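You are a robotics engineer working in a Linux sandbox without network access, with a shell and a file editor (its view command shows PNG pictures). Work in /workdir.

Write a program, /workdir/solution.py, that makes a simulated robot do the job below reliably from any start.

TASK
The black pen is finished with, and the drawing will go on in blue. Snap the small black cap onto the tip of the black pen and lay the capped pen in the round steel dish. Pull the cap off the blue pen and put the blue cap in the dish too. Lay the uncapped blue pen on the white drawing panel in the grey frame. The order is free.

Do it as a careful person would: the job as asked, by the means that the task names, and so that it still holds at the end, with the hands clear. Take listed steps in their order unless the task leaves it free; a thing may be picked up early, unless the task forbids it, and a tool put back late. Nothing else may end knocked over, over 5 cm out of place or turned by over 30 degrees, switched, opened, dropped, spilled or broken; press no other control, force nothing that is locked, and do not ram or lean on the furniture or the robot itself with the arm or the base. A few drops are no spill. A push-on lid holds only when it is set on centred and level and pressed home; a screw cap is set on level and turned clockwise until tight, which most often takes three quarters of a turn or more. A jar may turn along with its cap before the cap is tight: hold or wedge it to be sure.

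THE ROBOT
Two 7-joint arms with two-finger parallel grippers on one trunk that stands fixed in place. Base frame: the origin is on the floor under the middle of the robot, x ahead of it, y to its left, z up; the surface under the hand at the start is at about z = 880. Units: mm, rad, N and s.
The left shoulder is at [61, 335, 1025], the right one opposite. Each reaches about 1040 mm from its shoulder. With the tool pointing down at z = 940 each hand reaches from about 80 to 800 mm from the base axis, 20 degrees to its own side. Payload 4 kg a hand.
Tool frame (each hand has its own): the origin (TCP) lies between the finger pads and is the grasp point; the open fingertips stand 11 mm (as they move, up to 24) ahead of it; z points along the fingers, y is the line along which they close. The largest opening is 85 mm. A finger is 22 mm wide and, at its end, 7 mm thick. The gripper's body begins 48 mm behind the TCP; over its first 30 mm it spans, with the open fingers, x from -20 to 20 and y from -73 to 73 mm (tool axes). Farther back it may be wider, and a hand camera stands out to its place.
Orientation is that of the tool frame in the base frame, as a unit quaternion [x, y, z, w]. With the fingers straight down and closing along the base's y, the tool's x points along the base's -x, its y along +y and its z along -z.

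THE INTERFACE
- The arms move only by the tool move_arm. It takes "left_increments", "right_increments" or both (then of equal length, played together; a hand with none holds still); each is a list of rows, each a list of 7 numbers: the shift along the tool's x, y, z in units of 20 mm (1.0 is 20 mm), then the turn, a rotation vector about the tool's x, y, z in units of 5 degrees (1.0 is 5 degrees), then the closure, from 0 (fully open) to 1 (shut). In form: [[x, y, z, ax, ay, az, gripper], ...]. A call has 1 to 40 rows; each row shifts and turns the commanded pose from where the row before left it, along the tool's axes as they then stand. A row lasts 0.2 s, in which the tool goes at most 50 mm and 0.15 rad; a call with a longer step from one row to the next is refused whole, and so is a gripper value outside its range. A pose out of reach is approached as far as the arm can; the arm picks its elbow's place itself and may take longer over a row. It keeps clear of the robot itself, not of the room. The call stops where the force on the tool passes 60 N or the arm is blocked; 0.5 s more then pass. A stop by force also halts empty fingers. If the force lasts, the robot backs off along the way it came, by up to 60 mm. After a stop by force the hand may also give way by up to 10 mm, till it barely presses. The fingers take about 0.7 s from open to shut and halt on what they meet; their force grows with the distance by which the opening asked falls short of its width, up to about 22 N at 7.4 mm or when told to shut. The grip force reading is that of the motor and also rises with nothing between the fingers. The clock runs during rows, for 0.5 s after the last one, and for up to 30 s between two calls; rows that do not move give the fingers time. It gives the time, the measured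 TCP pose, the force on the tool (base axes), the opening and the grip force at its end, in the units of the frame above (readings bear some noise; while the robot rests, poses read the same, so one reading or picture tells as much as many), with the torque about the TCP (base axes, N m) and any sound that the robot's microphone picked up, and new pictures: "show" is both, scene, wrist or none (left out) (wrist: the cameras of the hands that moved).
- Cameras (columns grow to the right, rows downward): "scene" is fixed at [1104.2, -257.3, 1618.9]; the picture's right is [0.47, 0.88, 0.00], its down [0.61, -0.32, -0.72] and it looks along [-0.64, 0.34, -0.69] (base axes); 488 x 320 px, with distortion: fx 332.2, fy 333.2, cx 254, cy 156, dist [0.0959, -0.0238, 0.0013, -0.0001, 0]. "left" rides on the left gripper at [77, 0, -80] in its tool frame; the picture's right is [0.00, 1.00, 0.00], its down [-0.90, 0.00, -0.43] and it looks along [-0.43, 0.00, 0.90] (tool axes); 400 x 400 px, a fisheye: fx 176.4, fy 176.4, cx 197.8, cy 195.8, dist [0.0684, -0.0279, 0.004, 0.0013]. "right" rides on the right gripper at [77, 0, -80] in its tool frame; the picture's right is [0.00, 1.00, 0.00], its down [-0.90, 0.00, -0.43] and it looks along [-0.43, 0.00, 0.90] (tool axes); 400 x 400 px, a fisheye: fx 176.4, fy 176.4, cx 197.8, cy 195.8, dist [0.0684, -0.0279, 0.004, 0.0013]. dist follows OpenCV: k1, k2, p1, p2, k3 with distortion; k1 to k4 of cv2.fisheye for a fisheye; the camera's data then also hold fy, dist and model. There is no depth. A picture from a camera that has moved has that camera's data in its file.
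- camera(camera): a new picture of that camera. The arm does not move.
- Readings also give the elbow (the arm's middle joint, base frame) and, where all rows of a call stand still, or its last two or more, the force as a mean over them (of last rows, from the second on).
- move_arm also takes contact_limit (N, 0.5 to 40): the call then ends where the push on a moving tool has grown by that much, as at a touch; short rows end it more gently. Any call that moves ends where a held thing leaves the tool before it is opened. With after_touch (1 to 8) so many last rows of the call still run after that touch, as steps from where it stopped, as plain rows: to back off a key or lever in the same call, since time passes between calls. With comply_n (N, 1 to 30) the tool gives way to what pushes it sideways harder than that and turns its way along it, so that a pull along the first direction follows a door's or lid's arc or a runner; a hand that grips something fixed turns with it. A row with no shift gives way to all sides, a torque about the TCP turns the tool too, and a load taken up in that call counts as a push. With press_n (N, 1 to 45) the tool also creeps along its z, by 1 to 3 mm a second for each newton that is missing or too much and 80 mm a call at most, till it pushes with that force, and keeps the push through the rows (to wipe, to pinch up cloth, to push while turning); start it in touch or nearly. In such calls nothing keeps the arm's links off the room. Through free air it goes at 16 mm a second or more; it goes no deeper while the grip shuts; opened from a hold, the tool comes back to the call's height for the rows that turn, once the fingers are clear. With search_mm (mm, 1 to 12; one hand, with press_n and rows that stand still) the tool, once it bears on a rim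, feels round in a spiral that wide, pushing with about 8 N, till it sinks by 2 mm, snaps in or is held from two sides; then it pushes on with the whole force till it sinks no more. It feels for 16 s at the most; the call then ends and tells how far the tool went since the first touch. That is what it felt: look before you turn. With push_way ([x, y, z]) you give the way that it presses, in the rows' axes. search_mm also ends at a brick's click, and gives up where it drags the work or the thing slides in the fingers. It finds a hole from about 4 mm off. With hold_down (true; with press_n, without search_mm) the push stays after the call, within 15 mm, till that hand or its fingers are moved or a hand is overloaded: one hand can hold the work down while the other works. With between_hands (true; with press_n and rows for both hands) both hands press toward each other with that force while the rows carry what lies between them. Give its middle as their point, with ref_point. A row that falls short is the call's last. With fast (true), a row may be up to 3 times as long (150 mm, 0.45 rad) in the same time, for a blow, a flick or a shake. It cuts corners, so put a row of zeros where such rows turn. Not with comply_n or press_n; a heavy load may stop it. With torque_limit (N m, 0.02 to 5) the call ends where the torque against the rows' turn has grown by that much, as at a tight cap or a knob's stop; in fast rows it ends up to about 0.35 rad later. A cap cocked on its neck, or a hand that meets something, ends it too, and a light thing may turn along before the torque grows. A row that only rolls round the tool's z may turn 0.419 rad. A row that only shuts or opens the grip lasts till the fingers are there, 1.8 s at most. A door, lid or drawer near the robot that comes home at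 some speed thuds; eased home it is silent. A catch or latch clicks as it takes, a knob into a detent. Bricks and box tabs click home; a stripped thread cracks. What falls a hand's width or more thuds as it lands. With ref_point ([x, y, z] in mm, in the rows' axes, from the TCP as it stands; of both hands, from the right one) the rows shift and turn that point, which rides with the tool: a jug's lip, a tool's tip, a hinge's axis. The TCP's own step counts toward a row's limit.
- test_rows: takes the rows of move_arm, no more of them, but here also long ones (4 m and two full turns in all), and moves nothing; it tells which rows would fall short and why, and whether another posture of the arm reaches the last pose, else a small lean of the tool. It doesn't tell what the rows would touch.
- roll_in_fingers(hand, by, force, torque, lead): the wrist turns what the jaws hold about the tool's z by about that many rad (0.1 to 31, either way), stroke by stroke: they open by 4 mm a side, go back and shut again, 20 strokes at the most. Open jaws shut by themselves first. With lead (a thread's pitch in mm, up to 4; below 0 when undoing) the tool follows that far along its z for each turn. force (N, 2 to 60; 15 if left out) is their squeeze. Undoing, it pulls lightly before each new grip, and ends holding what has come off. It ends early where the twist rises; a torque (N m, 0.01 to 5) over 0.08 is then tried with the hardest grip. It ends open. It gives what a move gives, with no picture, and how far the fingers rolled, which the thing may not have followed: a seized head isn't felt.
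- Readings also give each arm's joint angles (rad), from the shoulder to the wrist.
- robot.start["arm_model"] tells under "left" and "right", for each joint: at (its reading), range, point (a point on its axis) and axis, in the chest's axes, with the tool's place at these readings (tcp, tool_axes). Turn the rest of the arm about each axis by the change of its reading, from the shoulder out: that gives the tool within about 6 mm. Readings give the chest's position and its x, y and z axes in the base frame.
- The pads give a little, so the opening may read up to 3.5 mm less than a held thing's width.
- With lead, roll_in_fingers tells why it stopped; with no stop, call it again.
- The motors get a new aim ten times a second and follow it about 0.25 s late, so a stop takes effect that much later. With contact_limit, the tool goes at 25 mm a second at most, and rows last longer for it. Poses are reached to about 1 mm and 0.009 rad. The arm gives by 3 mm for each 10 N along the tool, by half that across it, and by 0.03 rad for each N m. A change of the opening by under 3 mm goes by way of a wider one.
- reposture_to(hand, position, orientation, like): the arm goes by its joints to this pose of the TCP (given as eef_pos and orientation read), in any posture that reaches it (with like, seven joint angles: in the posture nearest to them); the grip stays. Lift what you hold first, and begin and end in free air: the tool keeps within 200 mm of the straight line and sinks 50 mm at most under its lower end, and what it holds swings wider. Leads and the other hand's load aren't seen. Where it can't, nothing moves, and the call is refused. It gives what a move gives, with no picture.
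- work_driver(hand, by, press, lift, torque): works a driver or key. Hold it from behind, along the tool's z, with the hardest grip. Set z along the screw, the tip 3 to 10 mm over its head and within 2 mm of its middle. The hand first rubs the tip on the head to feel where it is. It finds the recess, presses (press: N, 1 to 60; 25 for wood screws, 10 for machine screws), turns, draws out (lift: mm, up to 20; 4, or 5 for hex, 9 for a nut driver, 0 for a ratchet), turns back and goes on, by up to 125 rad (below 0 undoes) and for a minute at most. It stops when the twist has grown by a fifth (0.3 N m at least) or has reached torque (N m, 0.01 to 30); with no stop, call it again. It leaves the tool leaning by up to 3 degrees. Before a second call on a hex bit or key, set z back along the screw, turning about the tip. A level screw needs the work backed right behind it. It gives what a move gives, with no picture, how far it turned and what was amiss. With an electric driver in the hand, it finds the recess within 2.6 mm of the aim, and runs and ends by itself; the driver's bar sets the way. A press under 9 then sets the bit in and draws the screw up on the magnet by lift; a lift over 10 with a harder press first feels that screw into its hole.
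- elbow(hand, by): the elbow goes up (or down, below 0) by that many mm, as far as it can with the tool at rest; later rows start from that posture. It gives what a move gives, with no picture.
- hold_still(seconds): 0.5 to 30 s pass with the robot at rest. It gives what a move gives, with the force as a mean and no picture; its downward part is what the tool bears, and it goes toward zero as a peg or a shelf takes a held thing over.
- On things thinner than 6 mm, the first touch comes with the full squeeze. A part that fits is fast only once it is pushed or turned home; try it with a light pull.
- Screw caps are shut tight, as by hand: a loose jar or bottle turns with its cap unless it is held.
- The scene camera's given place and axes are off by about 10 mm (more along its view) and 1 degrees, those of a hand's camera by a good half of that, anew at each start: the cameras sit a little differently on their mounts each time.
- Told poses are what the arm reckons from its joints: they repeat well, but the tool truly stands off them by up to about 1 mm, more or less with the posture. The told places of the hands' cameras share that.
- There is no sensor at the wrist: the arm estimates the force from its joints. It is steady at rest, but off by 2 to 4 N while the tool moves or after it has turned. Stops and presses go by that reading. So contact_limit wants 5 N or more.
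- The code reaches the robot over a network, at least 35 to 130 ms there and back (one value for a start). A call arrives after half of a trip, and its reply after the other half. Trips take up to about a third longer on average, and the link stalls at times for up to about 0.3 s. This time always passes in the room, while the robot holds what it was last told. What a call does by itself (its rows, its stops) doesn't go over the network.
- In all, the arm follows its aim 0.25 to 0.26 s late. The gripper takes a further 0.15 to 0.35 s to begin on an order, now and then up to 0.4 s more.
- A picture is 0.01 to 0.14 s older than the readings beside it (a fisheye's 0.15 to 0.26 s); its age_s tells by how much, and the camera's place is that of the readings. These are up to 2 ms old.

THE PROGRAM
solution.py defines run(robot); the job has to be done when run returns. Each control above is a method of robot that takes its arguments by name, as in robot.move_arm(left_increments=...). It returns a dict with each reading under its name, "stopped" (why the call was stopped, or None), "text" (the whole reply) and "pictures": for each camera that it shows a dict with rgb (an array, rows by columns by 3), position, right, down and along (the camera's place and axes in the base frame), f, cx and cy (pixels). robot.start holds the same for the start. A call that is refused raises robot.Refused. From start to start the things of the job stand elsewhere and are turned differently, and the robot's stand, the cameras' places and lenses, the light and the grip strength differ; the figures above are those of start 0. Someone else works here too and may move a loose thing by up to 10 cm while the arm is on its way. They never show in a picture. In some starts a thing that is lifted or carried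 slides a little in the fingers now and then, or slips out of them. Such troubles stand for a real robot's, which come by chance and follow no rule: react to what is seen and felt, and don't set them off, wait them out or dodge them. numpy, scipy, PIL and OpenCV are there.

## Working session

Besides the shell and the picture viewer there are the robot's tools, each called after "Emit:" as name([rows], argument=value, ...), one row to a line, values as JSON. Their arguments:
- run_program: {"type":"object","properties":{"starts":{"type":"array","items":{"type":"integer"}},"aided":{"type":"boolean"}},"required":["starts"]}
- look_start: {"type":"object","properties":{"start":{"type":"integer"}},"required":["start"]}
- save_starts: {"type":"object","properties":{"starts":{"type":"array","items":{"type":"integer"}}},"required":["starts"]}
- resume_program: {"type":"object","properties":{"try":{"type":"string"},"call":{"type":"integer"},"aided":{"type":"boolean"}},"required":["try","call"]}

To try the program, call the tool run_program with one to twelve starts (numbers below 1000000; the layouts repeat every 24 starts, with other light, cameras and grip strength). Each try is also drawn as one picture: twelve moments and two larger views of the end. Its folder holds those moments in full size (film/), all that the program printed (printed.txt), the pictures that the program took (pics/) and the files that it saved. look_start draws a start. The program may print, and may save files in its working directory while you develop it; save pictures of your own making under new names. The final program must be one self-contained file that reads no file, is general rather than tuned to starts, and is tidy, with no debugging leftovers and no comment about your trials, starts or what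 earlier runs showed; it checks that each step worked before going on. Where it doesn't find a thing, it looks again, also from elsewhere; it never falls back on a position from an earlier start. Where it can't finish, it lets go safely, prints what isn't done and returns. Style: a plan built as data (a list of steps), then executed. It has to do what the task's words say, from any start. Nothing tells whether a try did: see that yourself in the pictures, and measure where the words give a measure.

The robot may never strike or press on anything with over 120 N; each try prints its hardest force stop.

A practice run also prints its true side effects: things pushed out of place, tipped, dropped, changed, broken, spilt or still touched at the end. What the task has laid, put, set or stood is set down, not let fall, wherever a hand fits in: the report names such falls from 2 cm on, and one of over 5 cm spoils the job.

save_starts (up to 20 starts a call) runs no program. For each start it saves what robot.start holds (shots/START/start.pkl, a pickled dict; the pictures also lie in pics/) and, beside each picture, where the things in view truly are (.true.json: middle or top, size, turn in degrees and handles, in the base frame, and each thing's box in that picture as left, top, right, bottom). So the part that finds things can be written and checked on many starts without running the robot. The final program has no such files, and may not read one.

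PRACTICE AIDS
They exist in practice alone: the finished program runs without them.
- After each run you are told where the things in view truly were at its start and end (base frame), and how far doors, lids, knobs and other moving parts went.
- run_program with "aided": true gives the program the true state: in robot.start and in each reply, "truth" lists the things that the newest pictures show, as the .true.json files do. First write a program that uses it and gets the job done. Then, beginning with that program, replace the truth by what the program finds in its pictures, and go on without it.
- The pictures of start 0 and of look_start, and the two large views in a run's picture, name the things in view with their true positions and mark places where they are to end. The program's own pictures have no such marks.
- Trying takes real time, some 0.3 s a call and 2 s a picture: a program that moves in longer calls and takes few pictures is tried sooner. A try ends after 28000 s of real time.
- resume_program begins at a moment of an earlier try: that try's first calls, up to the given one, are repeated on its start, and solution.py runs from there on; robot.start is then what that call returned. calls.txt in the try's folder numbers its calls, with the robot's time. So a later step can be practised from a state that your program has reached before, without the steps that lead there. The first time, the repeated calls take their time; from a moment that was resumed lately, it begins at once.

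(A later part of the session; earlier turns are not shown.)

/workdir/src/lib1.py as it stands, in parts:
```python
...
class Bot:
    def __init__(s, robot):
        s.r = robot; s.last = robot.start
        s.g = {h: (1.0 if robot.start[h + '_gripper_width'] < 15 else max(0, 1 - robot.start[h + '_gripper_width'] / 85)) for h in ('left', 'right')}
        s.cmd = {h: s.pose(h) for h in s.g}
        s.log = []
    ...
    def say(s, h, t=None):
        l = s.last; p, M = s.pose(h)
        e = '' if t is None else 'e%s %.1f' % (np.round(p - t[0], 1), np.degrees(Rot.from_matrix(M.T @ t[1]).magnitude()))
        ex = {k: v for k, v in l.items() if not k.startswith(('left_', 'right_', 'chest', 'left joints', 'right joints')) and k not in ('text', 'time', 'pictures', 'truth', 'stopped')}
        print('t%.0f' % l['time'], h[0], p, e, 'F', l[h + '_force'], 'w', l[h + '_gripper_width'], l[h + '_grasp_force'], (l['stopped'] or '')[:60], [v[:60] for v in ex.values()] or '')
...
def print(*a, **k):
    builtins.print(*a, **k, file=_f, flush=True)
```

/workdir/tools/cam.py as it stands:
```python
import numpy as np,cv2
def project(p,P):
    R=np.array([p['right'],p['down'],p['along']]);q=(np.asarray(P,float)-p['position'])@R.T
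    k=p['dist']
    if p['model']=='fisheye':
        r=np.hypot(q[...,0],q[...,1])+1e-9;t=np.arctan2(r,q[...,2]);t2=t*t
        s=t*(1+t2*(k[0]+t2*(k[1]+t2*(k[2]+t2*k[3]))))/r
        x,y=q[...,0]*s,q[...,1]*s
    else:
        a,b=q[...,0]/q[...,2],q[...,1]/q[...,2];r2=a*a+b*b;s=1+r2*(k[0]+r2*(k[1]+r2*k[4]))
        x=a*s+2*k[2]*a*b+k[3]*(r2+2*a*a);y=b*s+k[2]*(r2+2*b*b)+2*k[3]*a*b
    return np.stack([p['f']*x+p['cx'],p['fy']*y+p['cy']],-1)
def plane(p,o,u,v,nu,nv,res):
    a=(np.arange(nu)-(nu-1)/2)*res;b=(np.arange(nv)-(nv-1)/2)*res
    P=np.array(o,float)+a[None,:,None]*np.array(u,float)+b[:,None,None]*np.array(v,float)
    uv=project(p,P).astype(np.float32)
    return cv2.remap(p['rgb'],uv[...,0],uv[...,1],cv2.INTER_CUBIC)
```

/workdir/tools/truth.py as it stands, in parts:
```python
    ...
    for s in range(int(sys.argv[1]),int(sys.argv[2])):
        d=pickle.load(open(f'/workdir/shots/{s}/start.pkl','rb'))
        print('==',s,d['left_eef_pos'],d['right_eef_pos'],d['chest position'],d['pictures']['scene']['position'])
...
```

View /workdir/view/a.png

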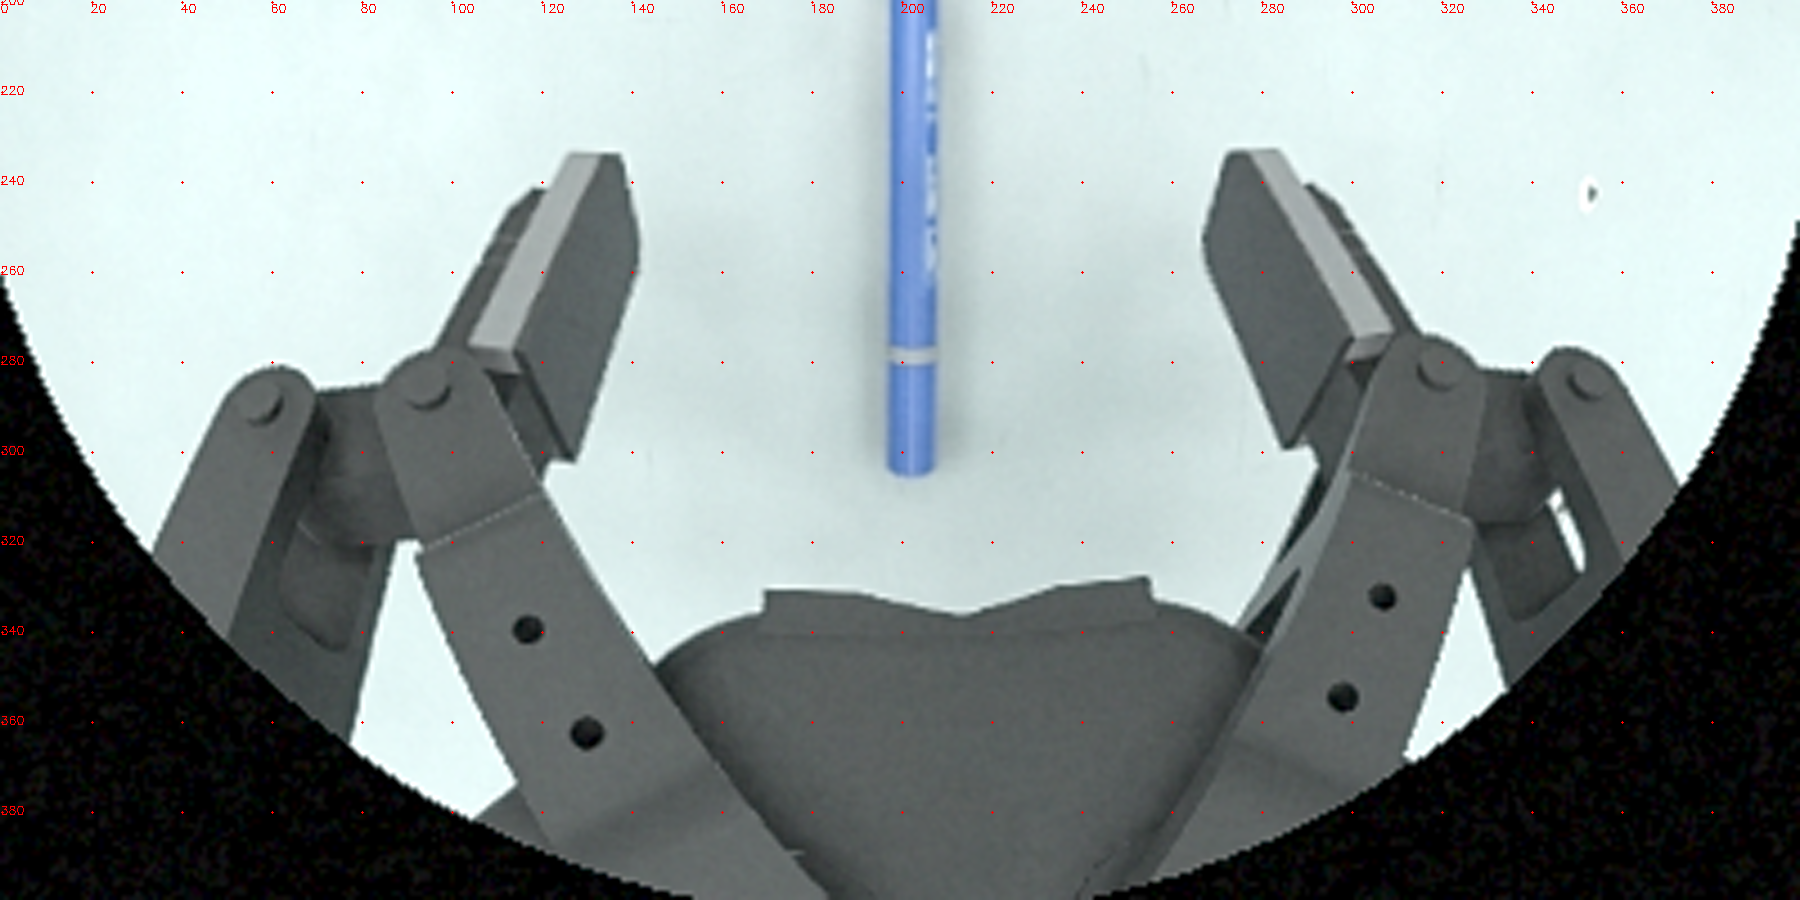

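```bash
cd /workdir && python3 - <<'E'
import pickle,numpy as np
from scipy.spatial.transform import Rotation as R
np.set_printoptions(precision=2,suppress=True,linewidth=200)
L=pickle.load(open(f'/workdir/runs/011_start3/log.pkl','rb'))
for l in L[:18]:
    h=l['cam'];p=l['pic'];d=l['read'];M=R.from_quat(d[h+'_orientation']).as_matrix()
    C=np.array([p['right'],p['down'],p['along']])
    o=M.T@(p['position']-d[h+'_eef_pos'])
    print(h[0],l['tag'][:5],o,M@(o-[77,0,-80.2]),np.round(C[2]@M*100,2),d[h+'_eef_pos']-l['cmd'][h][0],p['age_s'])
E
```

```text
l surve [ 76.62   0.08 -80.99] [-0.38 -0.08  0.79] [-43.16  -0.09  90.2 ] [-0.3  0.3 -1.5] 0.205
r surve [ 76.8   -1.12 -80.3 ] [-0.2   1.12  0.1 ] [-43.04   0.19  90.27] [0.  0.4 0.2] 0.165
r panel [ 77.57  -0.15 -79.81] [0.56 0.42 0.01] [-43.13  -0.09  90.21] [0.2 0.1 0.4] 0.19
l black [ 76.18   0.04 -80.81] [-0.82 -0.04  0.61] [-42.98   0.06  90.29] [ 0.5  0.1 -1.3] 0.189
l black [ 76.38  -0.1  -81.11] [-0.62  0.1   0.91] [-43.03  -0.09  90.26] [ 0.4 -0.1 -1.1] 0.175
l held [ 76.08  -0.25 -81.1 ] [-0.92  0.25  0.91] [-43.02  -0.    90.28] [-0.8 -0.4  0.2] 0.188
r capto [ 77.1   -0.99 -80.7 ] [0.1  0.99 0.5 ] [-43.13  -0.    90.22] [-0.6  0.4  0.4] 0.165
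r cap [ 77.73   0.33 -80.3 ] [ 0.33  0.72 -0.15] [-43.16  -0.06  90.21] [-0.5   0.29  0.85] 0.182
r cap [ 77.42   0.07 -80.17] [ 0.07  0.39 -0.18] [-42.96  -0.03  90.31] [-0.5   0.49  0.55] 0.173
r held [ 77.69   0.27 -80.9 ] [0.27 0.89 0.42] [-42.92   0.03  90.32] [-0.4   0.09  0.55] 0.168
l pre [ 76.86  -0.26 -81.05] [-0.42  0.14  0.78] [-43.1    0.07  90.24] [-0.21 -1.3  -0.49] 0.207
r pre [ 77.56   0.19 -79.92] [0.44 0.46 0.17] [-42.98  -0.22  90.29] [-1.2   0.55 -0.1 ] 0.177
l cappe [ 76.68  -0.05 -81.17] [-0.65  0.32  0.72] [-43.07  -0.18  90.26] [-0.01 -0.8  -0.29] 0.204
r cappe [ 77.17  -0.11 -79.18] [-0.21  1.01 -0.05] [-43.03  -0.17  90.27] [-0.5  -0.25  0.7 ] 0.174
l dish [ 76.98   0.46 -81.11] [-0.47  0.01  0.91] [-43.03   0.06  90.27] [-1.3 -1.2 -0.2] 0.197
l dish [ 76.99   0.88 -81.01] [-0.88  0.    0.8 ] [-43.09  -0.09  90.24] [-1.4  0.5  0.1] 0.183
l up [ 76.52   0.72 -80.67] [-0.72  0.36  0.57] [-43.13   0.01  90.23] [0.1 0.  1. ] 0.196
r blue [ 77.3   -1.   -79.82] [ 0.46  1.   -0.14] [-43.14   0.03  90.22] [-0.89  0.2   0.34] 0.189
```

```bash
cd /workdir && cat > tools/gripmodel.py <<'E'
import pickle,glob,sys,numpy as np,cv2
from scipy.spatial.transform import Rotation as Rot
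from scipy.ndimage import map_coordinates
from scipy.optimize import least_squares
from scipy.sparse import lil_matrix
np.set_printoptions(precision=2,suppress=True,linewidth=200)
K=[0.0684,-0.0279,0.004,0.0013];F=176.4;C=np.array([197.8,195.8])
a=np.radians(25.5);R0=np.array([[0,1,0],[-np.cos(a),0,-np.sin(a)],[-np.sin(a),0,np.cos(a)]]);O=np.array([77,0,-80.])
def proj(m,P):
    m=np.atleast_2d(m)
    q=(P[None]-O-m[:,None,:3])@R0.T@Rot.from_rotvec(np.radians(m[:,3:6])).as_matrix()
    r=np.hypot(q[...,0],q[...,1])+1e-9;t=np.arctan2(r,q[...,2]);t2=t*t
    return q[...,:2]*(F*t*(1+t2*(K[0]+t2*(K[1]+t2*(K[2]+t2*K[3]))))/r)[...,None]+C
def ray(m,uv):
    d=(np.array(uv,float)-C)/F;r=np.hypot(*d);t=np.linspace(0,1.5,500);t2=t*t
    th=np.interp(r,t*(1+t2*(K[0]+t2*(K[1]+t2*(K[2]+t2*K[3])))),t)
    return np.r_[d/r*np.sin(th),np.cos(th)]@Rot.from_rotvec(np.radians(m[3:6])).as_matrix().T@R0
def samp(im,uv): return map_coordinates(im,[uv[...,1],uv[...,0]],order=1,mode='nearest')
ims=[]
for s in range(40):
    d=pickle.load(open(f'shots/{s}/start.pkl','rb'))
    try: L=pickle.load(open(f'runs/011_start{s}/log.pkl','rb'))
    except Exception: L=[]
    for h in ['left','right']:
        p=[d['pictures'][h]]+[l['pic'] for l in L if l['cam']==h and l['read'][h+'_gripper_width']>84.5]
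        ims.append(((s,h),[cv2.GaussianBlur(q['rgb'][...,:2].astype(np.float32).mean(2),(0,0),.6) for q in p]))
P=np.array([[11,-42.6,10],[11,42.6,10],[11,-42.6,-26.5],[11,42.6,-26.5],[-11,-42.6,-26.5],[-11,42.6,-26.5]])
U=np.array([[133,234],[277,233],[114,277],[299,275],[127.5,302],[284.5,299]])
m0=least_squares(lambda m:np.r_[(proj(m,P)[0]-U).ravel(),m[3:]/.4],np.zeros(6));print(m0.x,m0.fun);m0=m0.x
seg=[((127.5,233.5),(132,233.6),9.5,9.5),((138.7,238),(141,253),6,-9),((140,264),(129,297),-11,-11),((98,272),(111,249),7,7),((37,314),(47,292),13.5,13.5),((73,286),(81,285),7,7),((172,330.5),(187,331),28,28),((194,332.2),(208,335.5),28,28),((150,343.5),(157,339.5),30,30),((158,339),(166,336.8),30,30),((53,284),(58,281.5),13.5,13.5),((63,281.2),(67,283.5),13.5,13.5),((86.5,282),(92,278.3),17,17)]
def back(uv,x):
    d=ray(m0,uv);o=O+m0[:3];return o+d*(x-o[0])/d[0]
S=np.array([[back(a,x0),back(b,x1)] for a,b,x0,x1 in seg])
n=4
def pieces(S):
    S=np.concatenate([S,S[:,::-1]*[1,-1,1]])
    t=np.linspace(0,1,n+1)[:,None]
    Q=S[:,:1]+t*(S[:,1:]-S[:,:1])
    return Q[:,:-1].reshape(-1,3),Q[:,1:].reshape(-1,3)
def pn(m,S):
    A,B=pieces(S);a,b=proj(m,A),proj(m,B);t=b-a;t/=np.linalg.norm(t,axis=-1,keepdims=True)
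    return (a+b)/2,np.stack([t[...,1],-t[...,0]],-1)
def edges(im,p,nr,reach):
    o=np.arange(-reach,reach+.01,.125)
    q=p[:,None]+o[:,None]*nr[:,None]
    hi,lo=samp(im,q+nr[:,None]),samp(im,q-nr[:,None]);g=hi-lo
    k=g.argmax(1);i=np.arange(len(k))
    w=np.clip(g-.8*g.max(1,keepdims=True),0,None)*(abs(o-o[k][:,None])<1.3)+1e-12
    off=(w*o).sum(1)/w.sum(1)
    ok=(g[i,k]/(hi+lo)[i,k]>.15)&(k>3)&(k<len(o)-4)&(np.linalg.norm(p-C,axis=1)<198)
    return p+off[:,None]*nr,ok
SIG=np.array([4,4,4,.45,.45,.45,.3])
def fitcam(I,m,S,reaches):
    for reach in reaches:
        p,nr=pn(m,S);p,nr=p[0],nr[0]
        E=[edges(im,p,nr,reach) for im in I]
        def f(m):
            p=pn(m,S)[0][0]
            return np.concatenate([(((p-e)*nr).sum(1)+m[6])[ok]/.25 for e,ok in E]+[m/SIG])
        r=least_squares(f,m,loss='cauchy',f_scale=max(reach*.7,1.5));m=r.x
    return m,E,nr
g=np.arange(-12,12.1,1.5);G=np.stack(np.meshgrid(g,g,g),-1).reshape(-1,3);G=np.c_[G,np.zeros((len(G),4))]
for it in range(5):
    p,nr=pn(G,S);ms=[];obs=[]
    for key,I in ims:
        sc=0
        for im in I:
            hi,lo=samp(im,p+3*nr),samp(im,p-3*nr);sc=sc+np.clip((hi-lo)/(hi+lo+1),-.1,.4).mean(1)
        m,E,n_=fitcam(I,G[sc.argmax()],S,[5,3,2.5]);ms.append(m);obs.append((E,n_))
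    ms=np.array(ms);ns=S.size;S0=S.copy();D=S0[:,1]-S0[:,0];D/=np.linalg.norm(D,axis=1,keepdims=True)
    def res(S,m,E,nr):
        p=pn(m,S)[0][0]
        return np.concatenate([(((p-e)*nr).sum(1)+m[6])[ok]/.25 for e,ok in E])
    def pri(S):
        return np.r_[((S-S0)*D[:,None]).sum(2).ravel()*30,(S-S0).ravel()/3,(S[2,:,0]+11)*10,(S[1:3,:,1].ravel()+42.6)*30,(S[1,:,2]-11)*3,(S[3:,0,0]-S[3:,1,0])*3,(S[0,0,0]-S[0,1,0])*3]
    for k in range(8):
        N=ns+7*len(ms);H=np.zeros((N,N));b=np.zeros(N);al=[]
        for j,(m,(E,nr)) in enumerate(zip(ms,obs)):
            r=res(S,m,E,nr);w=1/(1+(r/1.5)**2);al.append(r)
            J=np.array([(res(S+1e-4*e.reshape(S.shape),m,E,nr)-r)/1e-4 for e in np.eye(ns)]+[(res(S,m+1e-4*e,E,nr)-r)/1e-4 for e in np.eye(7)]).T
            ix=np.r_[np.arange(ns),ns+7*j+np.arange(7)]
            H[np.ix_(ix,ix)]+=J.T@(J*w[:,None]);b[ix]+=J.T@(w*r)
            H[ix[ns:],ix[ns:]]+=4/SIG**2;b[ix[ns:]]+=4*m/SIG**2
        r=pri(S);J=np.array([(pri(S+1e-4*e.reshape(S.shape))-r)/1e-4 for e in np.eye(ns)]).T
        H[:ns,:ns]+=J.T@J;b[:ns]+=J.T@r
        d=-np.linalg.solve(H,b);S=S+d[:ns].reshape(S.shape);ms=ms+d[ns:].reshape(-1,7)
    print(it,'med',np.median(abs(np.concatenate(al)))*.25,'mean',ms.mean(0),'std',ms.std(0),'max',abs(ms).max(0),'worst',np.sort([np.median(abs(r))*.25 for r in al])[-4:],flush=True)
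print(S.reshape(-1,6))
pickle.dump((S,{k:m for (k,_),m in zip(ims,ms)}),open('grip.pkl','wb'))
for (key,I),m in list(zip(ims,ms))[2:8]:
    print(key,m); print(np.array([fitcam([im],m,S,[2.5,2.5])[0]-m for im in I]).std(0))
E
time python3 tools/gripmodel.py
```

```text
[-2.28 -4.64  6.14  0.14 -0.06  0.05] [ 2.93 -2.73 -3.08 -2.46  0.35  1.09  0.04  0.45 -0.87  1.43  0.48  1.94  0.35 -0.15  0.13]
0 med 0.10157695062931774 mean [-0.9   0.9   0.06 -0.02  0.07 -0.02 -0.01] std [3.84 3.69 5.89 0.35 0.35 0.35 0.1 ] max [13.3   8.64 14.11  0.72  1.49  1.81  0.52] worst [0.16 0.16 0.43 0.57]
1 med 0.09060694888665405 mean [-0.9   0.92  0.28 -0.01  0.08 -0.06 -0.01] std [3.78 3.78 6.07 0.34 0.31 0.29 0.15] max [13.27  9.8  14.15  0.77  0.91  0.95  1.14] worst [0.12 0.12 0.12 0.3 ]
2 med 0.08865020708074471 mean [-0.92  0.88  0.33 -0.01  0.09 -0.07 -0.01] std [3.78 3.7  6.06 0.38 0.32 0.3  0.16] max [13.29  8.25 14.16  1.35  0.91  0.95  1.23] worst [0.11 0.12 0.13 0.73]
3 med 0.08961064181374506 mean [-0.93  0.87  0.34 -0.01  0.1  -0.08 -0.01] std [3.79 3.66 6.06 0.4  0.33 0.33 0.15] max [13.33  8.25 14.48  1.68  0.92  1.45  1.14] worst [0.11 0.12 0.13 0.37]
4 med 0.0901258658356766 mean [-0.93  0.85  0.34 -0.01  0.1  -0.08 -0.01] std [3.79 3.64 6.06 0.4  0.34 0.34 0.15] max [13.32  8.24 14.48  1.75  1.21  1.64  1.07] worst [0.12 0.12 0.13 0.25]
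[[  9.48 -47.74   9.29   9.48 -44.41   8.94]
 [  6.19 -42.6   10.7   -9.37 -42.61  10.5 ]
 [-10.89 -42.61   3.5  -10.93 -42.61 -22.2 ]
 [  6.96 -55.83 -21.13   7.   -55.71  -3.03]
 [ 11.43 -72.27 -55.75  11.64 -73.6  -43.79]
 [  7.01 -64.85 -32.99   7.04 -60.67 -31.44]
 [ 10.1  -11.4  -48.78  10.2   -7.57 -48.84]
 [ 10.15  -4.19 -49.8   10.28  -0.7  -50.79]
 [  7.25 -22.06 -53.29   7.39 -20.37 -51.96]
 [  7.36 -18.59 -50.89   7.31 -16.1  -49.85]
 [ 11.97 -72.39 -36.94  11.99 -69.61 -35.05]
 [ 11.99 -66.   -35.13  10.38 -63.39 -36.22]
 [ 11.69 -55.77 -31.91  11.73 -53.56 -29.21]]
(1, 'left') [-4.27  2.4  10.53 -0.33  0.19 -0.15  0.01]
[0.01 0.01 0.02 0.03 0.   0.01 0.06]
(1, 'right') [ 3.2   8.24  2.32  0.02  0.55 -0.02 -0.09]
[0.24 0.06 0.19 0.18 0.02 0.03 0.08]
(2, 'left') [ 0.33  2.33 -7.23 -0.65 -0.07  0.14  0.03]
[0.04 0.14 0.06 0.03 0.05 0.03 0.03]
(2, 'right') [-4.61 -3.89  6.4  -0.48 -0.04 -0.06 -0.  ]
[0.04 0.14 0.06 0.06 0.05 0.03 0.03]
(3, 'left') [-1.61  3.61  2.36  0.75 -0.4  -0.65 -0.14]
[0.09 0.06 0.13 0.12 0.03 0.03 0.03]
(3, 'right') [-1.88 -5.59  4.95  0.22  0.31 -0.08  0.09]
[0.19 0.03 0.27 0.25 0.01 0.01 0.04]
real	1m40.391s
user	2m20.554s
sys	0m0.305s
```

```bash
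cd /workdir && cat > tools/meas.py <<'E'
import sys;sys.path.insert(0,'tools')
from cam import *;import pickle
from scipy.spatial.transform import Rotation as Rot
S,MS=pickle.load(open('grip.pkl','rb'))
a=np.radians(25.5);R0=np.array([[0,1,0],[-np.cos(a),0,-np.sin(a)],[-np.sin(a),0,np.cos(a)]]);O=np.array([77,0,-80.])
def get(s,tag,cam,k=0):
    l=[l for l in pickle.load(open(f'runs/011_start{s}/log.pkl','rb')) if l['tag']==tag and l['cam']==cam][k]
    m=MS[(s,cam)];M=Rot.from_quat(l['read'][cam+'_orientation']).as_matrix();t=np.array(l['read'][cam+'_eef_pos'])
    R=Rot.from_rotvec(np.radians(m[3:6])).as_matrix().T@R0@M.T
    p=dict(l['pic']);p.update(position=t+M@(O+m[:3]),right=R[0],down=R[1],along=R[2])
    return p,l,t,M
def ticks(i,res,step=10):
    i=np.ascontiguousarray((255*np.clip(i/np.percentile(i,99),0,1)**.8).astype(np.uint8));h,w=i.shape[:2]
    for k in range(-40,41):
        x=int(round((w-1)/2+k*step/res));y=int(round((h-1)/2+k*step/res))
        cv2.line(i,(x,0),(x,8 if k else 20),(255,0,0));cv2.line(i,(0,y),(8 if k else 20,y),(255,0,0))
    return i
p,l,t,M=get(3,'black','left',1);A=plane(p,[508,-1,885.5],[1,0,0],[0,-1,0],1600,160,.1)
p,l,t,M=get(3,'blue','right',1);B=plane(p,[508,-250,885.5],[1,0,0],[0,-1,0],1600,160,.1)
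p,l,t,M=get(15,'capped','left');Cc=plane(p,t+M@[0,0,19.5],M[:,0],M[:,1],1600,200,.1)
p,l,t,M=get(3,'dish','left');D=plane(p,[476,432,921],[1,0,0],[0,-1,0],480,480,.4)
p,l,t,M=get(3,'up2','left');E=plane(p,[476,432,893],[1,0,0],[0,-1,0],480,480,.4)
p,l,t,M=get(3,'panel','right');Fp=plane(p,[748,74,889],[0,1,0],[1,0,0],640,480,.55)
cv2.imwrite('view/a.png',np.vstack([ticks(A,.1),ticks(B,.1),ticks(Cc,.1),np.hstack([ticks(D,.4),ticks(E,.4),ticks(Fp,.55)])])[...,::-1])
E
python3 tools/meas.py
```

```text
(no output)
```

View /workdir/view/a.png

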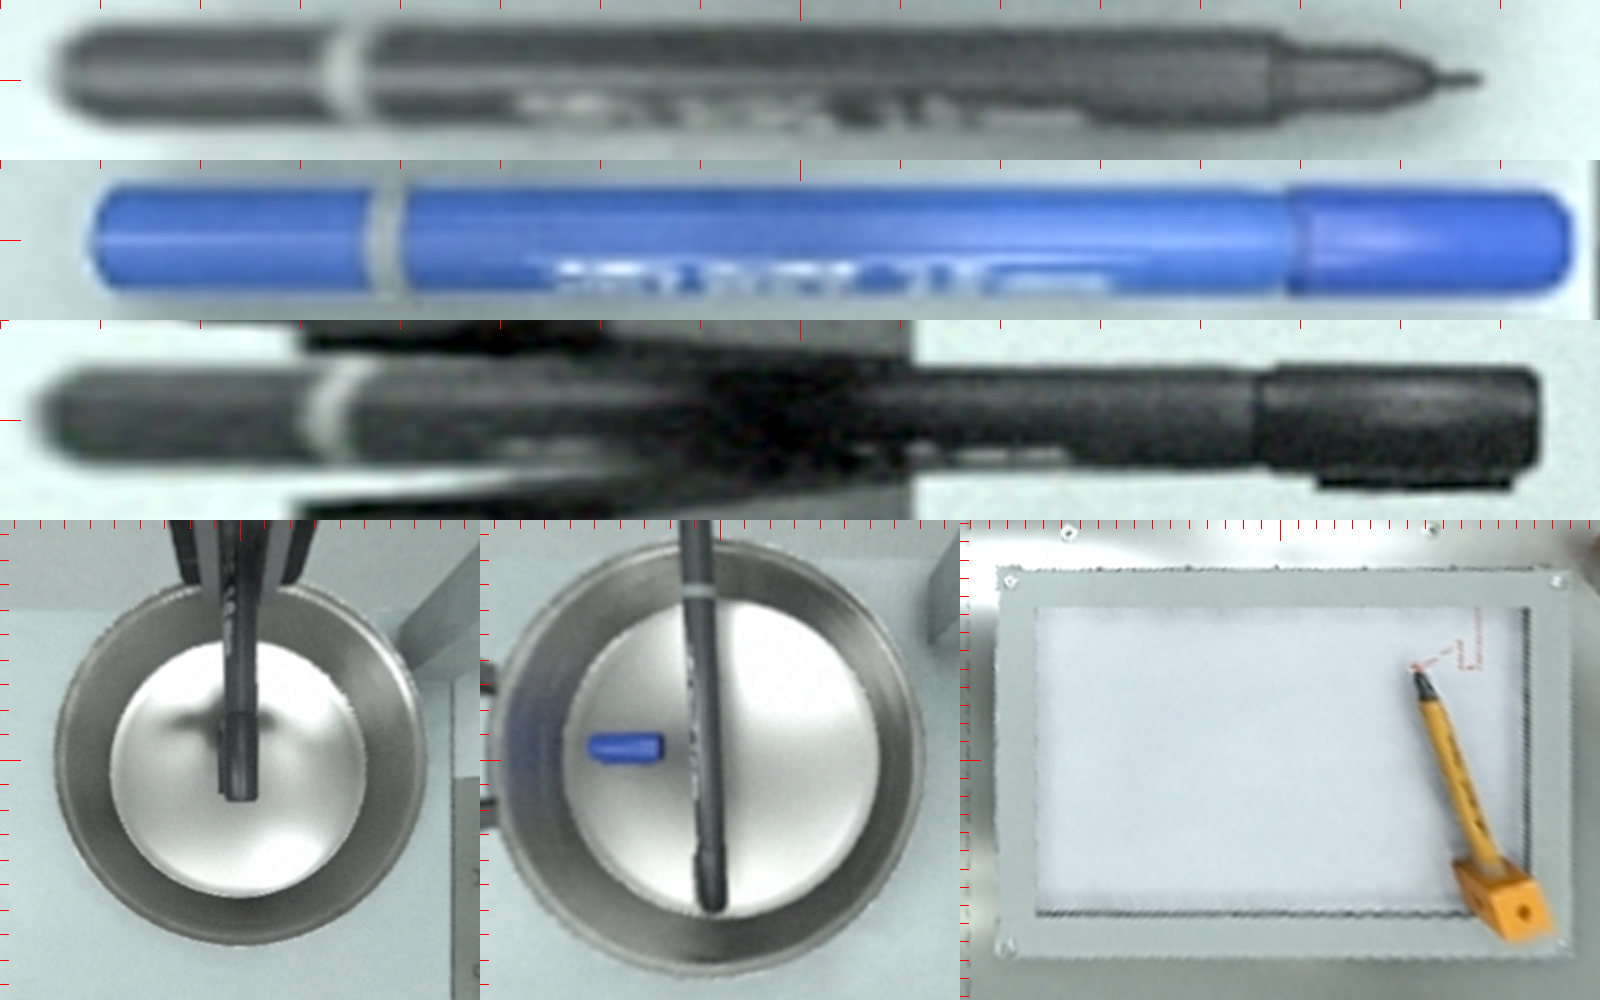

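```bash
cd /workdir && ls && ls src tools runs | head -80 && cat src/lib1.py && cat src/e3.py
```

```text
grip.pkl
pics
runs
shots
solution.py
src
start0
tools
view
runs:
003_start0
004_start0
005_start0
006_start0
007_start0
008_start0
009_start0
010_start0
011_start1
011_start12
011_start15
011_start2
011_start21
011_start3
011_start4
011_start5
011_start6
011_start7
011_start8
011_start9

src:
e1.py
e2.py
e3.py
lib0.py
lib1.py

tools:
cam.py
gripmodel.py
meas.py
sheet.py
truth.py
import pickle
import numpy as np
import cv2
from scipy.spatial.transform import Rotation as Rot
np.set_printoptions(precision=2, suppress=True, linewidth=200)
X, Y, Z = np.eye(3)
A = lambda *a: np.array(a, float)
def unit(v):
    v = np.asarray(v, float)
    return v / np.linalg.norm(v)
def turn(axis, deg):
    return Rot.from_rotvec(unit(axis) * np.radians(deg)).as_matrix()
def down(yaw, pitch=0, roll=0):
    return turn(Z, yaw) @ turn(X, roll) @ np.diag([1., -1, -1]) @ turn(Y, pitch)
def split(h, M):
    ax = np.cross(-Z, M[:, 2]); s = np.linalg.norm(ax)
    lean = ax / max(s, 1e-12) * np.arctan2(s, -M[2, 2])
    x = Rot.from_rotvec(-lean).apply(M[:, 0])
    c = -30 if h == 'left' else 30
    return lean, (np.degrees(np.arctan2(x[1], x[0])) - c + 180) % 360 - 180 + c
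class Bot:
    def __init__(s, robot):
        s.r = robot; s.last = robot.start
        s.g = {h: (1.0 if robot.start[h + '_gripper_width'] < 15 else max(0, 1 - robot.start[h + '_gripper_width'] / 85)) for h in ('left', 'right')}
        s.cmd = {h: s.pose(h) for h in s.g}
        s.log = []
    def pose(s, h):
        return np.array(s.last[h + '_eef_pos'], float), Rot.from_quat(s.last[h + '_orientation']).as_matrix()
    def rows(s, h, p, M, n):
        p0, M0 = s.cmd[h]; l0, y0 = split(h, M0); l1, y1 = split(h, M)
        out = []; C = M0
        for i in range(1, n + 1):
            t = i / n
            D = Rot.from_rotvec(l0 + t * (l1 - l0)).as_matrix() @ down(y0 + t * (y1 - y0))
            out.append([*(C.T @ (p - p0) / n / 20), *(Rot.from_matrix(C.T @ D).as_rotvec(degrees=True) / 5), s.g[h]])
            C = D
        return [[float(v) for v in r] for r in out]
    def go(s, step=30, rest=0, say=True, **kw):
        t = {h: kw.pop(h) for h in ('left', 'right') if h in kw}
        n = 1
        for h, (p, M, *g) in t.items():
            p0, M0 = s.cmd[h]; l0, y0 = split(h, M0); l1, y1 = split(h, M)
            n = max(n, int(np.ceil(np.linalg.norm(p - p0) / step)), int(np.ceil(np.hypot(np.linalg.norm(l1 - l0), np.radians(y1 - y0)) / 0.11)))
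            if g: s.g[h] = g[0]
        for h, (p, M, *g) in t.items():
            kw[h + '_increments'] = s.rows(h, np.array(p, float), M, n) + [[0] * 6 + [s.g[h]]] * rest
        s.last = s.r.move_arm(**kw)
        for h in t:
            s.cmd[h] = s.pose(h) if s.last['stopped'] else (np.array(t[h][0], float), t[h][1])
            if say: s.say(h, t[h])
        return s.last
    def by(s, h, d, **kw):
        return s.go(**{h: (s.cmd[h][0] + d, s.cmd[h][1])}, **kw)
    def say(s, h, t=None):
        l = s.last; p, M = s.pose(h)
        e = '' if t is None else 'e%s %.1f' % (np.round(p - t[0], 1), np.degrees(Rot.from_matrix(M.T @ t[1]).magnitude()))
        ex = {k: v for k, v in l.items() if not k.startswith(('left_', 'right_', 'chest', 'left joints', 'right joints')) and k not in ('text', 'time', 'pictures', 'truth', 'stopped')}
        print('t%.0f' % l['time'], h[0], p, e, 'F', l[h + '_force'], 'w', l[h + '_gripper_width'], l[h + '_grasp_force'], (l['stopped'] or '')[:60], [v[:60] for v in ex.values()] or '')
    def grip(s, h, w):
        s.g[h] = 1 - w / 85
        s.last = s.r.move_arm(**{h + '_increments': [[0] * 6 + [s.g[h]]]})
        s.say(h)
    def pic(s, c, tag='', tr=False):
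        r = s.r.camera(camera=c)
        s.log.append(dict(tag=tag, cam=c, pic=r['pictures'][c], truth=r.get('truth'), cmd=dict(s.cmd), read={k: v for k, v in s.last.items() if k not in ('pictures', 'truth', 'arm_model')}))
        pickle.dump(s.log, open('log.pkl', 'wb'))
        if tr: print('  truth', tag, [(t['name'], t['centre'], t['yaw'], t['tilt']) for t in r['truth'] if t['name'] in ('pen', 'pen cap') and t['size'][0] < 20 and t['centre'][1] > -350])
        return r
def hold(P, M, q):
    return np.asarray(P, float) - M @ np.asarray(q, float), M
import builtins
_f = open('out.txt', 'w')
def print(*a, **k):
    builtins.print(*a, **k, file=_f, flush=True)
def run(robot):
    b = Bot(robot)
    T = {}
    def upd(tr):
        for k, nm in dict(black='pen', blue='pen', cap='pen cap', bcap='pen cap', dish='steel parts dish').items():
            c = [t for t in tr if t['name'] == nm and (nm != 'pen' or t['size'][0] < 20)]
            if not c: continue
            t = min(c, key=lambda t: np.linalg.norm(A(*t['centre']) - T[k][0]))
            if np.linalg.norm(A(*t['centre']) - T[k][0]) < (105 if k != 'dish' else 900): T[k] = (A(*t['centre']), t['yaw'])
    tr = robot.start['truth']
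    pan = A(*[t for t in tr if 'top' in t][0]['top'])
    T.update(black=(pan + A(-239, -75, 0), -90), blue=(pan + A(-240, -324, 0), -90), cap=(pan + A(-298, -205, 8), -90), bcap=(pan + A(-177, -325, 0), -90), dish=(A(400, 300, 900), 0))
    upd(tr)
    def pic(h, tag): upd(b.pic(h, tag, True)['truth'])
    def ok(*hs):
        for h in hs:
            if b.last[h + '_gripper_width'] < 5 or 'left the' in (b.last['stopped'] or '') or 'leaves' in (b.last['stopped'] or ''):
                print('LOST', h, b.last['text'][:600])
                b.last = robot.hold_still(seconds=2)
                pic('scene', 'lost'); pic('left', 'lost'); pic('right', 'lost')
                raise StopIteration
    def go(*hs, **kw):
        b.go(**kw); ok(*hs)
    try:
        b.go(left=(A(400, 230, 1090), down(0)), right=(A(400, -140, 1090), down(0)))
        pic('left', 'survey'); pic('right', 'survey')
        b.go(right=(A(600, -60, 1030), down(25, 35))); pic('right', 'panel')
        b.go(right=(A(450, -250, 1000), down(0)))
        for i in range(2):
            M = down(T['black'][1] + 90)
            b.go(left=(A(*T['black'][0][:2], 950 - 25 * i), M, i * (1 - 28 / 85))); pic('left', 'black')
        b.by('left', -30 * Z, step=2, contact_limit=6); b.by('left', 1.2 * Z, rest=2); b.grip('left', 0); ok('left')
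        ql = A(68.5, 0, 19.5)
        b.by('left', 55 * Z, step=10); ok('left'); pic('left', 'held')
        P = pan + A(-320, -215, 55)
        Ml = down(-90, 0, 45); Mr = down(90, 70, 45)
        go('left', left=hold(P + A(0, 140, 10), Ml, ql))
        qr = A(0, 0, 24) + 13.5 * A(np.sin(np.radians(20)), 0, np.cos(np.radians(20)))
        b.go(right=(A(*T['cap'][0][:2], 930) - 70 * X, down(0))); pic('right', 'captop')
        for i in range(2):
            Mc = down(90, -20)
            b.go(right=(*hold(A(*T['cap'][0][:2], 920 - 15 * i), Mc, qr), 1 - 30 / 85)); pic('right', 'cap')
        b.by('right', -25 * Z, step=8); b.grip('right', 0); ok('right')
        b.by('right', 50 * Z, step=10); ok('left', 'right'); pic('right', 'held')
        go('left', 'right', right=hold(P - 30 * Y, Mr, qr))
        go('left', 'right', right=hold(P - 12 * Y, Mr, qr), left=hold(P, Ml, ql))
        pic('left', 'pre'); pic('right', 'pre')
        b.by('right', 30 * Y, step=3); b.by('right', 24 * Y, step=2); b.by('right', -23 * Y, step=3)
        b.grip('right', 35); b.by('right', -50 * Y); pic('left', 'capped'); pic('right', 'capped')
        go('left', right=(P + A(0, -170, 50), down(0, 35)), left=hold(P + A(0, 100, 10), down(-90), ql))
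        for i in range(2):
            D = A(*T['dish'][0][:2], 893)
            go('left', left=hold(D + A(0, -10, 52), down(-90), ql)); pic('left', 'dish')
        M = down(-90, -13); end = ql + A(7, 0, 0)
        go('left', left=hold(D + A(0, -59, 45), M, end))
        go('left', left=hold(D + A(0, -59, 0), M, end), step=2, contact_limit=5)
        b.by('left', 1 * Z); b.grip('left', 25); b.by('left', 70 * Z, step=10); pic('left', 'up')
        c, s = np.cos(np.radians(35)), np.sin(np.radians(35)); g = A(-11 + 4.5 / s / 2, 0, 23.5 - 4.5 / c / 2)
        for i in range(2):
            M = down(T['blue'][1] + 90, 35)
            b.go(right=(*hold(A(*T['blue'][0][:2], 935 - 25 * i), M, g), i * (1 - 28 / 85))); pic('right', 'blue')
        b.by('right', -35 * Z, step=2, contact_limit=6); b.by('right', 1.2 * Z, rest=2); b.grip('right', 0); ok('right')
        qr = g + 76 * A(c, 0, s)
        b.by('right', 50 * Z, step=10); ok('right'); pic('right', 'held')
        Mr = down(90, 35, 45); qc = A(-7, 0, 18)
        go('right', right=hold(P, Mr, qr), left=(*hold(P + A(0, 150, 40), Ml, qc), 1 - 35 / 85))
        go('right', left=hold(P + 40 * Y, Ml, qc)); pic('left', 'bpre'); pic('right', 'bpre')
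        go('right', left=hold(P, Ml, qc), step=8); b.grip('left', 0)
        b.by('left', 55 * Y, step=3); ok('left', 'right'); pic('left', 'off'); pic('right', 'off')
        go('left', 'right', left=hold(P + A(0, 250, 15), down(0), qc))
        for i in range(2):
            D = A(*T['dish'][0][:2], 893)
            go('left', 'right', left=hold(D + A(-48, 0, 50), down(0), qc)); pic('left', 'dish2')
        b.by('left', -55 * Z, step=2, contact_limit=5); ok('left')
        b.by('left', 1 * Z); b.grip('left', 22); b.by('left', 80 * Z, step=10); pic('left', 'up2')
        b.go(left=(A(350, 350, 1050), down(0)))
        go('right', right=hold(pan + A(-150, -130, 70), down(32, 35), g))
        go('right', right=hold(pan + A(0, -50, 40), down(32, 35), g)); pic('right', 'panel')
        b.by('right', -42 * Z, step=2, contact_limit=5); ok('right')
        b.by('right', 1 * Z); b.grip('right', 25); b.by('right', A(-20, -10, 60), step=10); pic('right', 'up3')
    except StopIteration:
        pass
```

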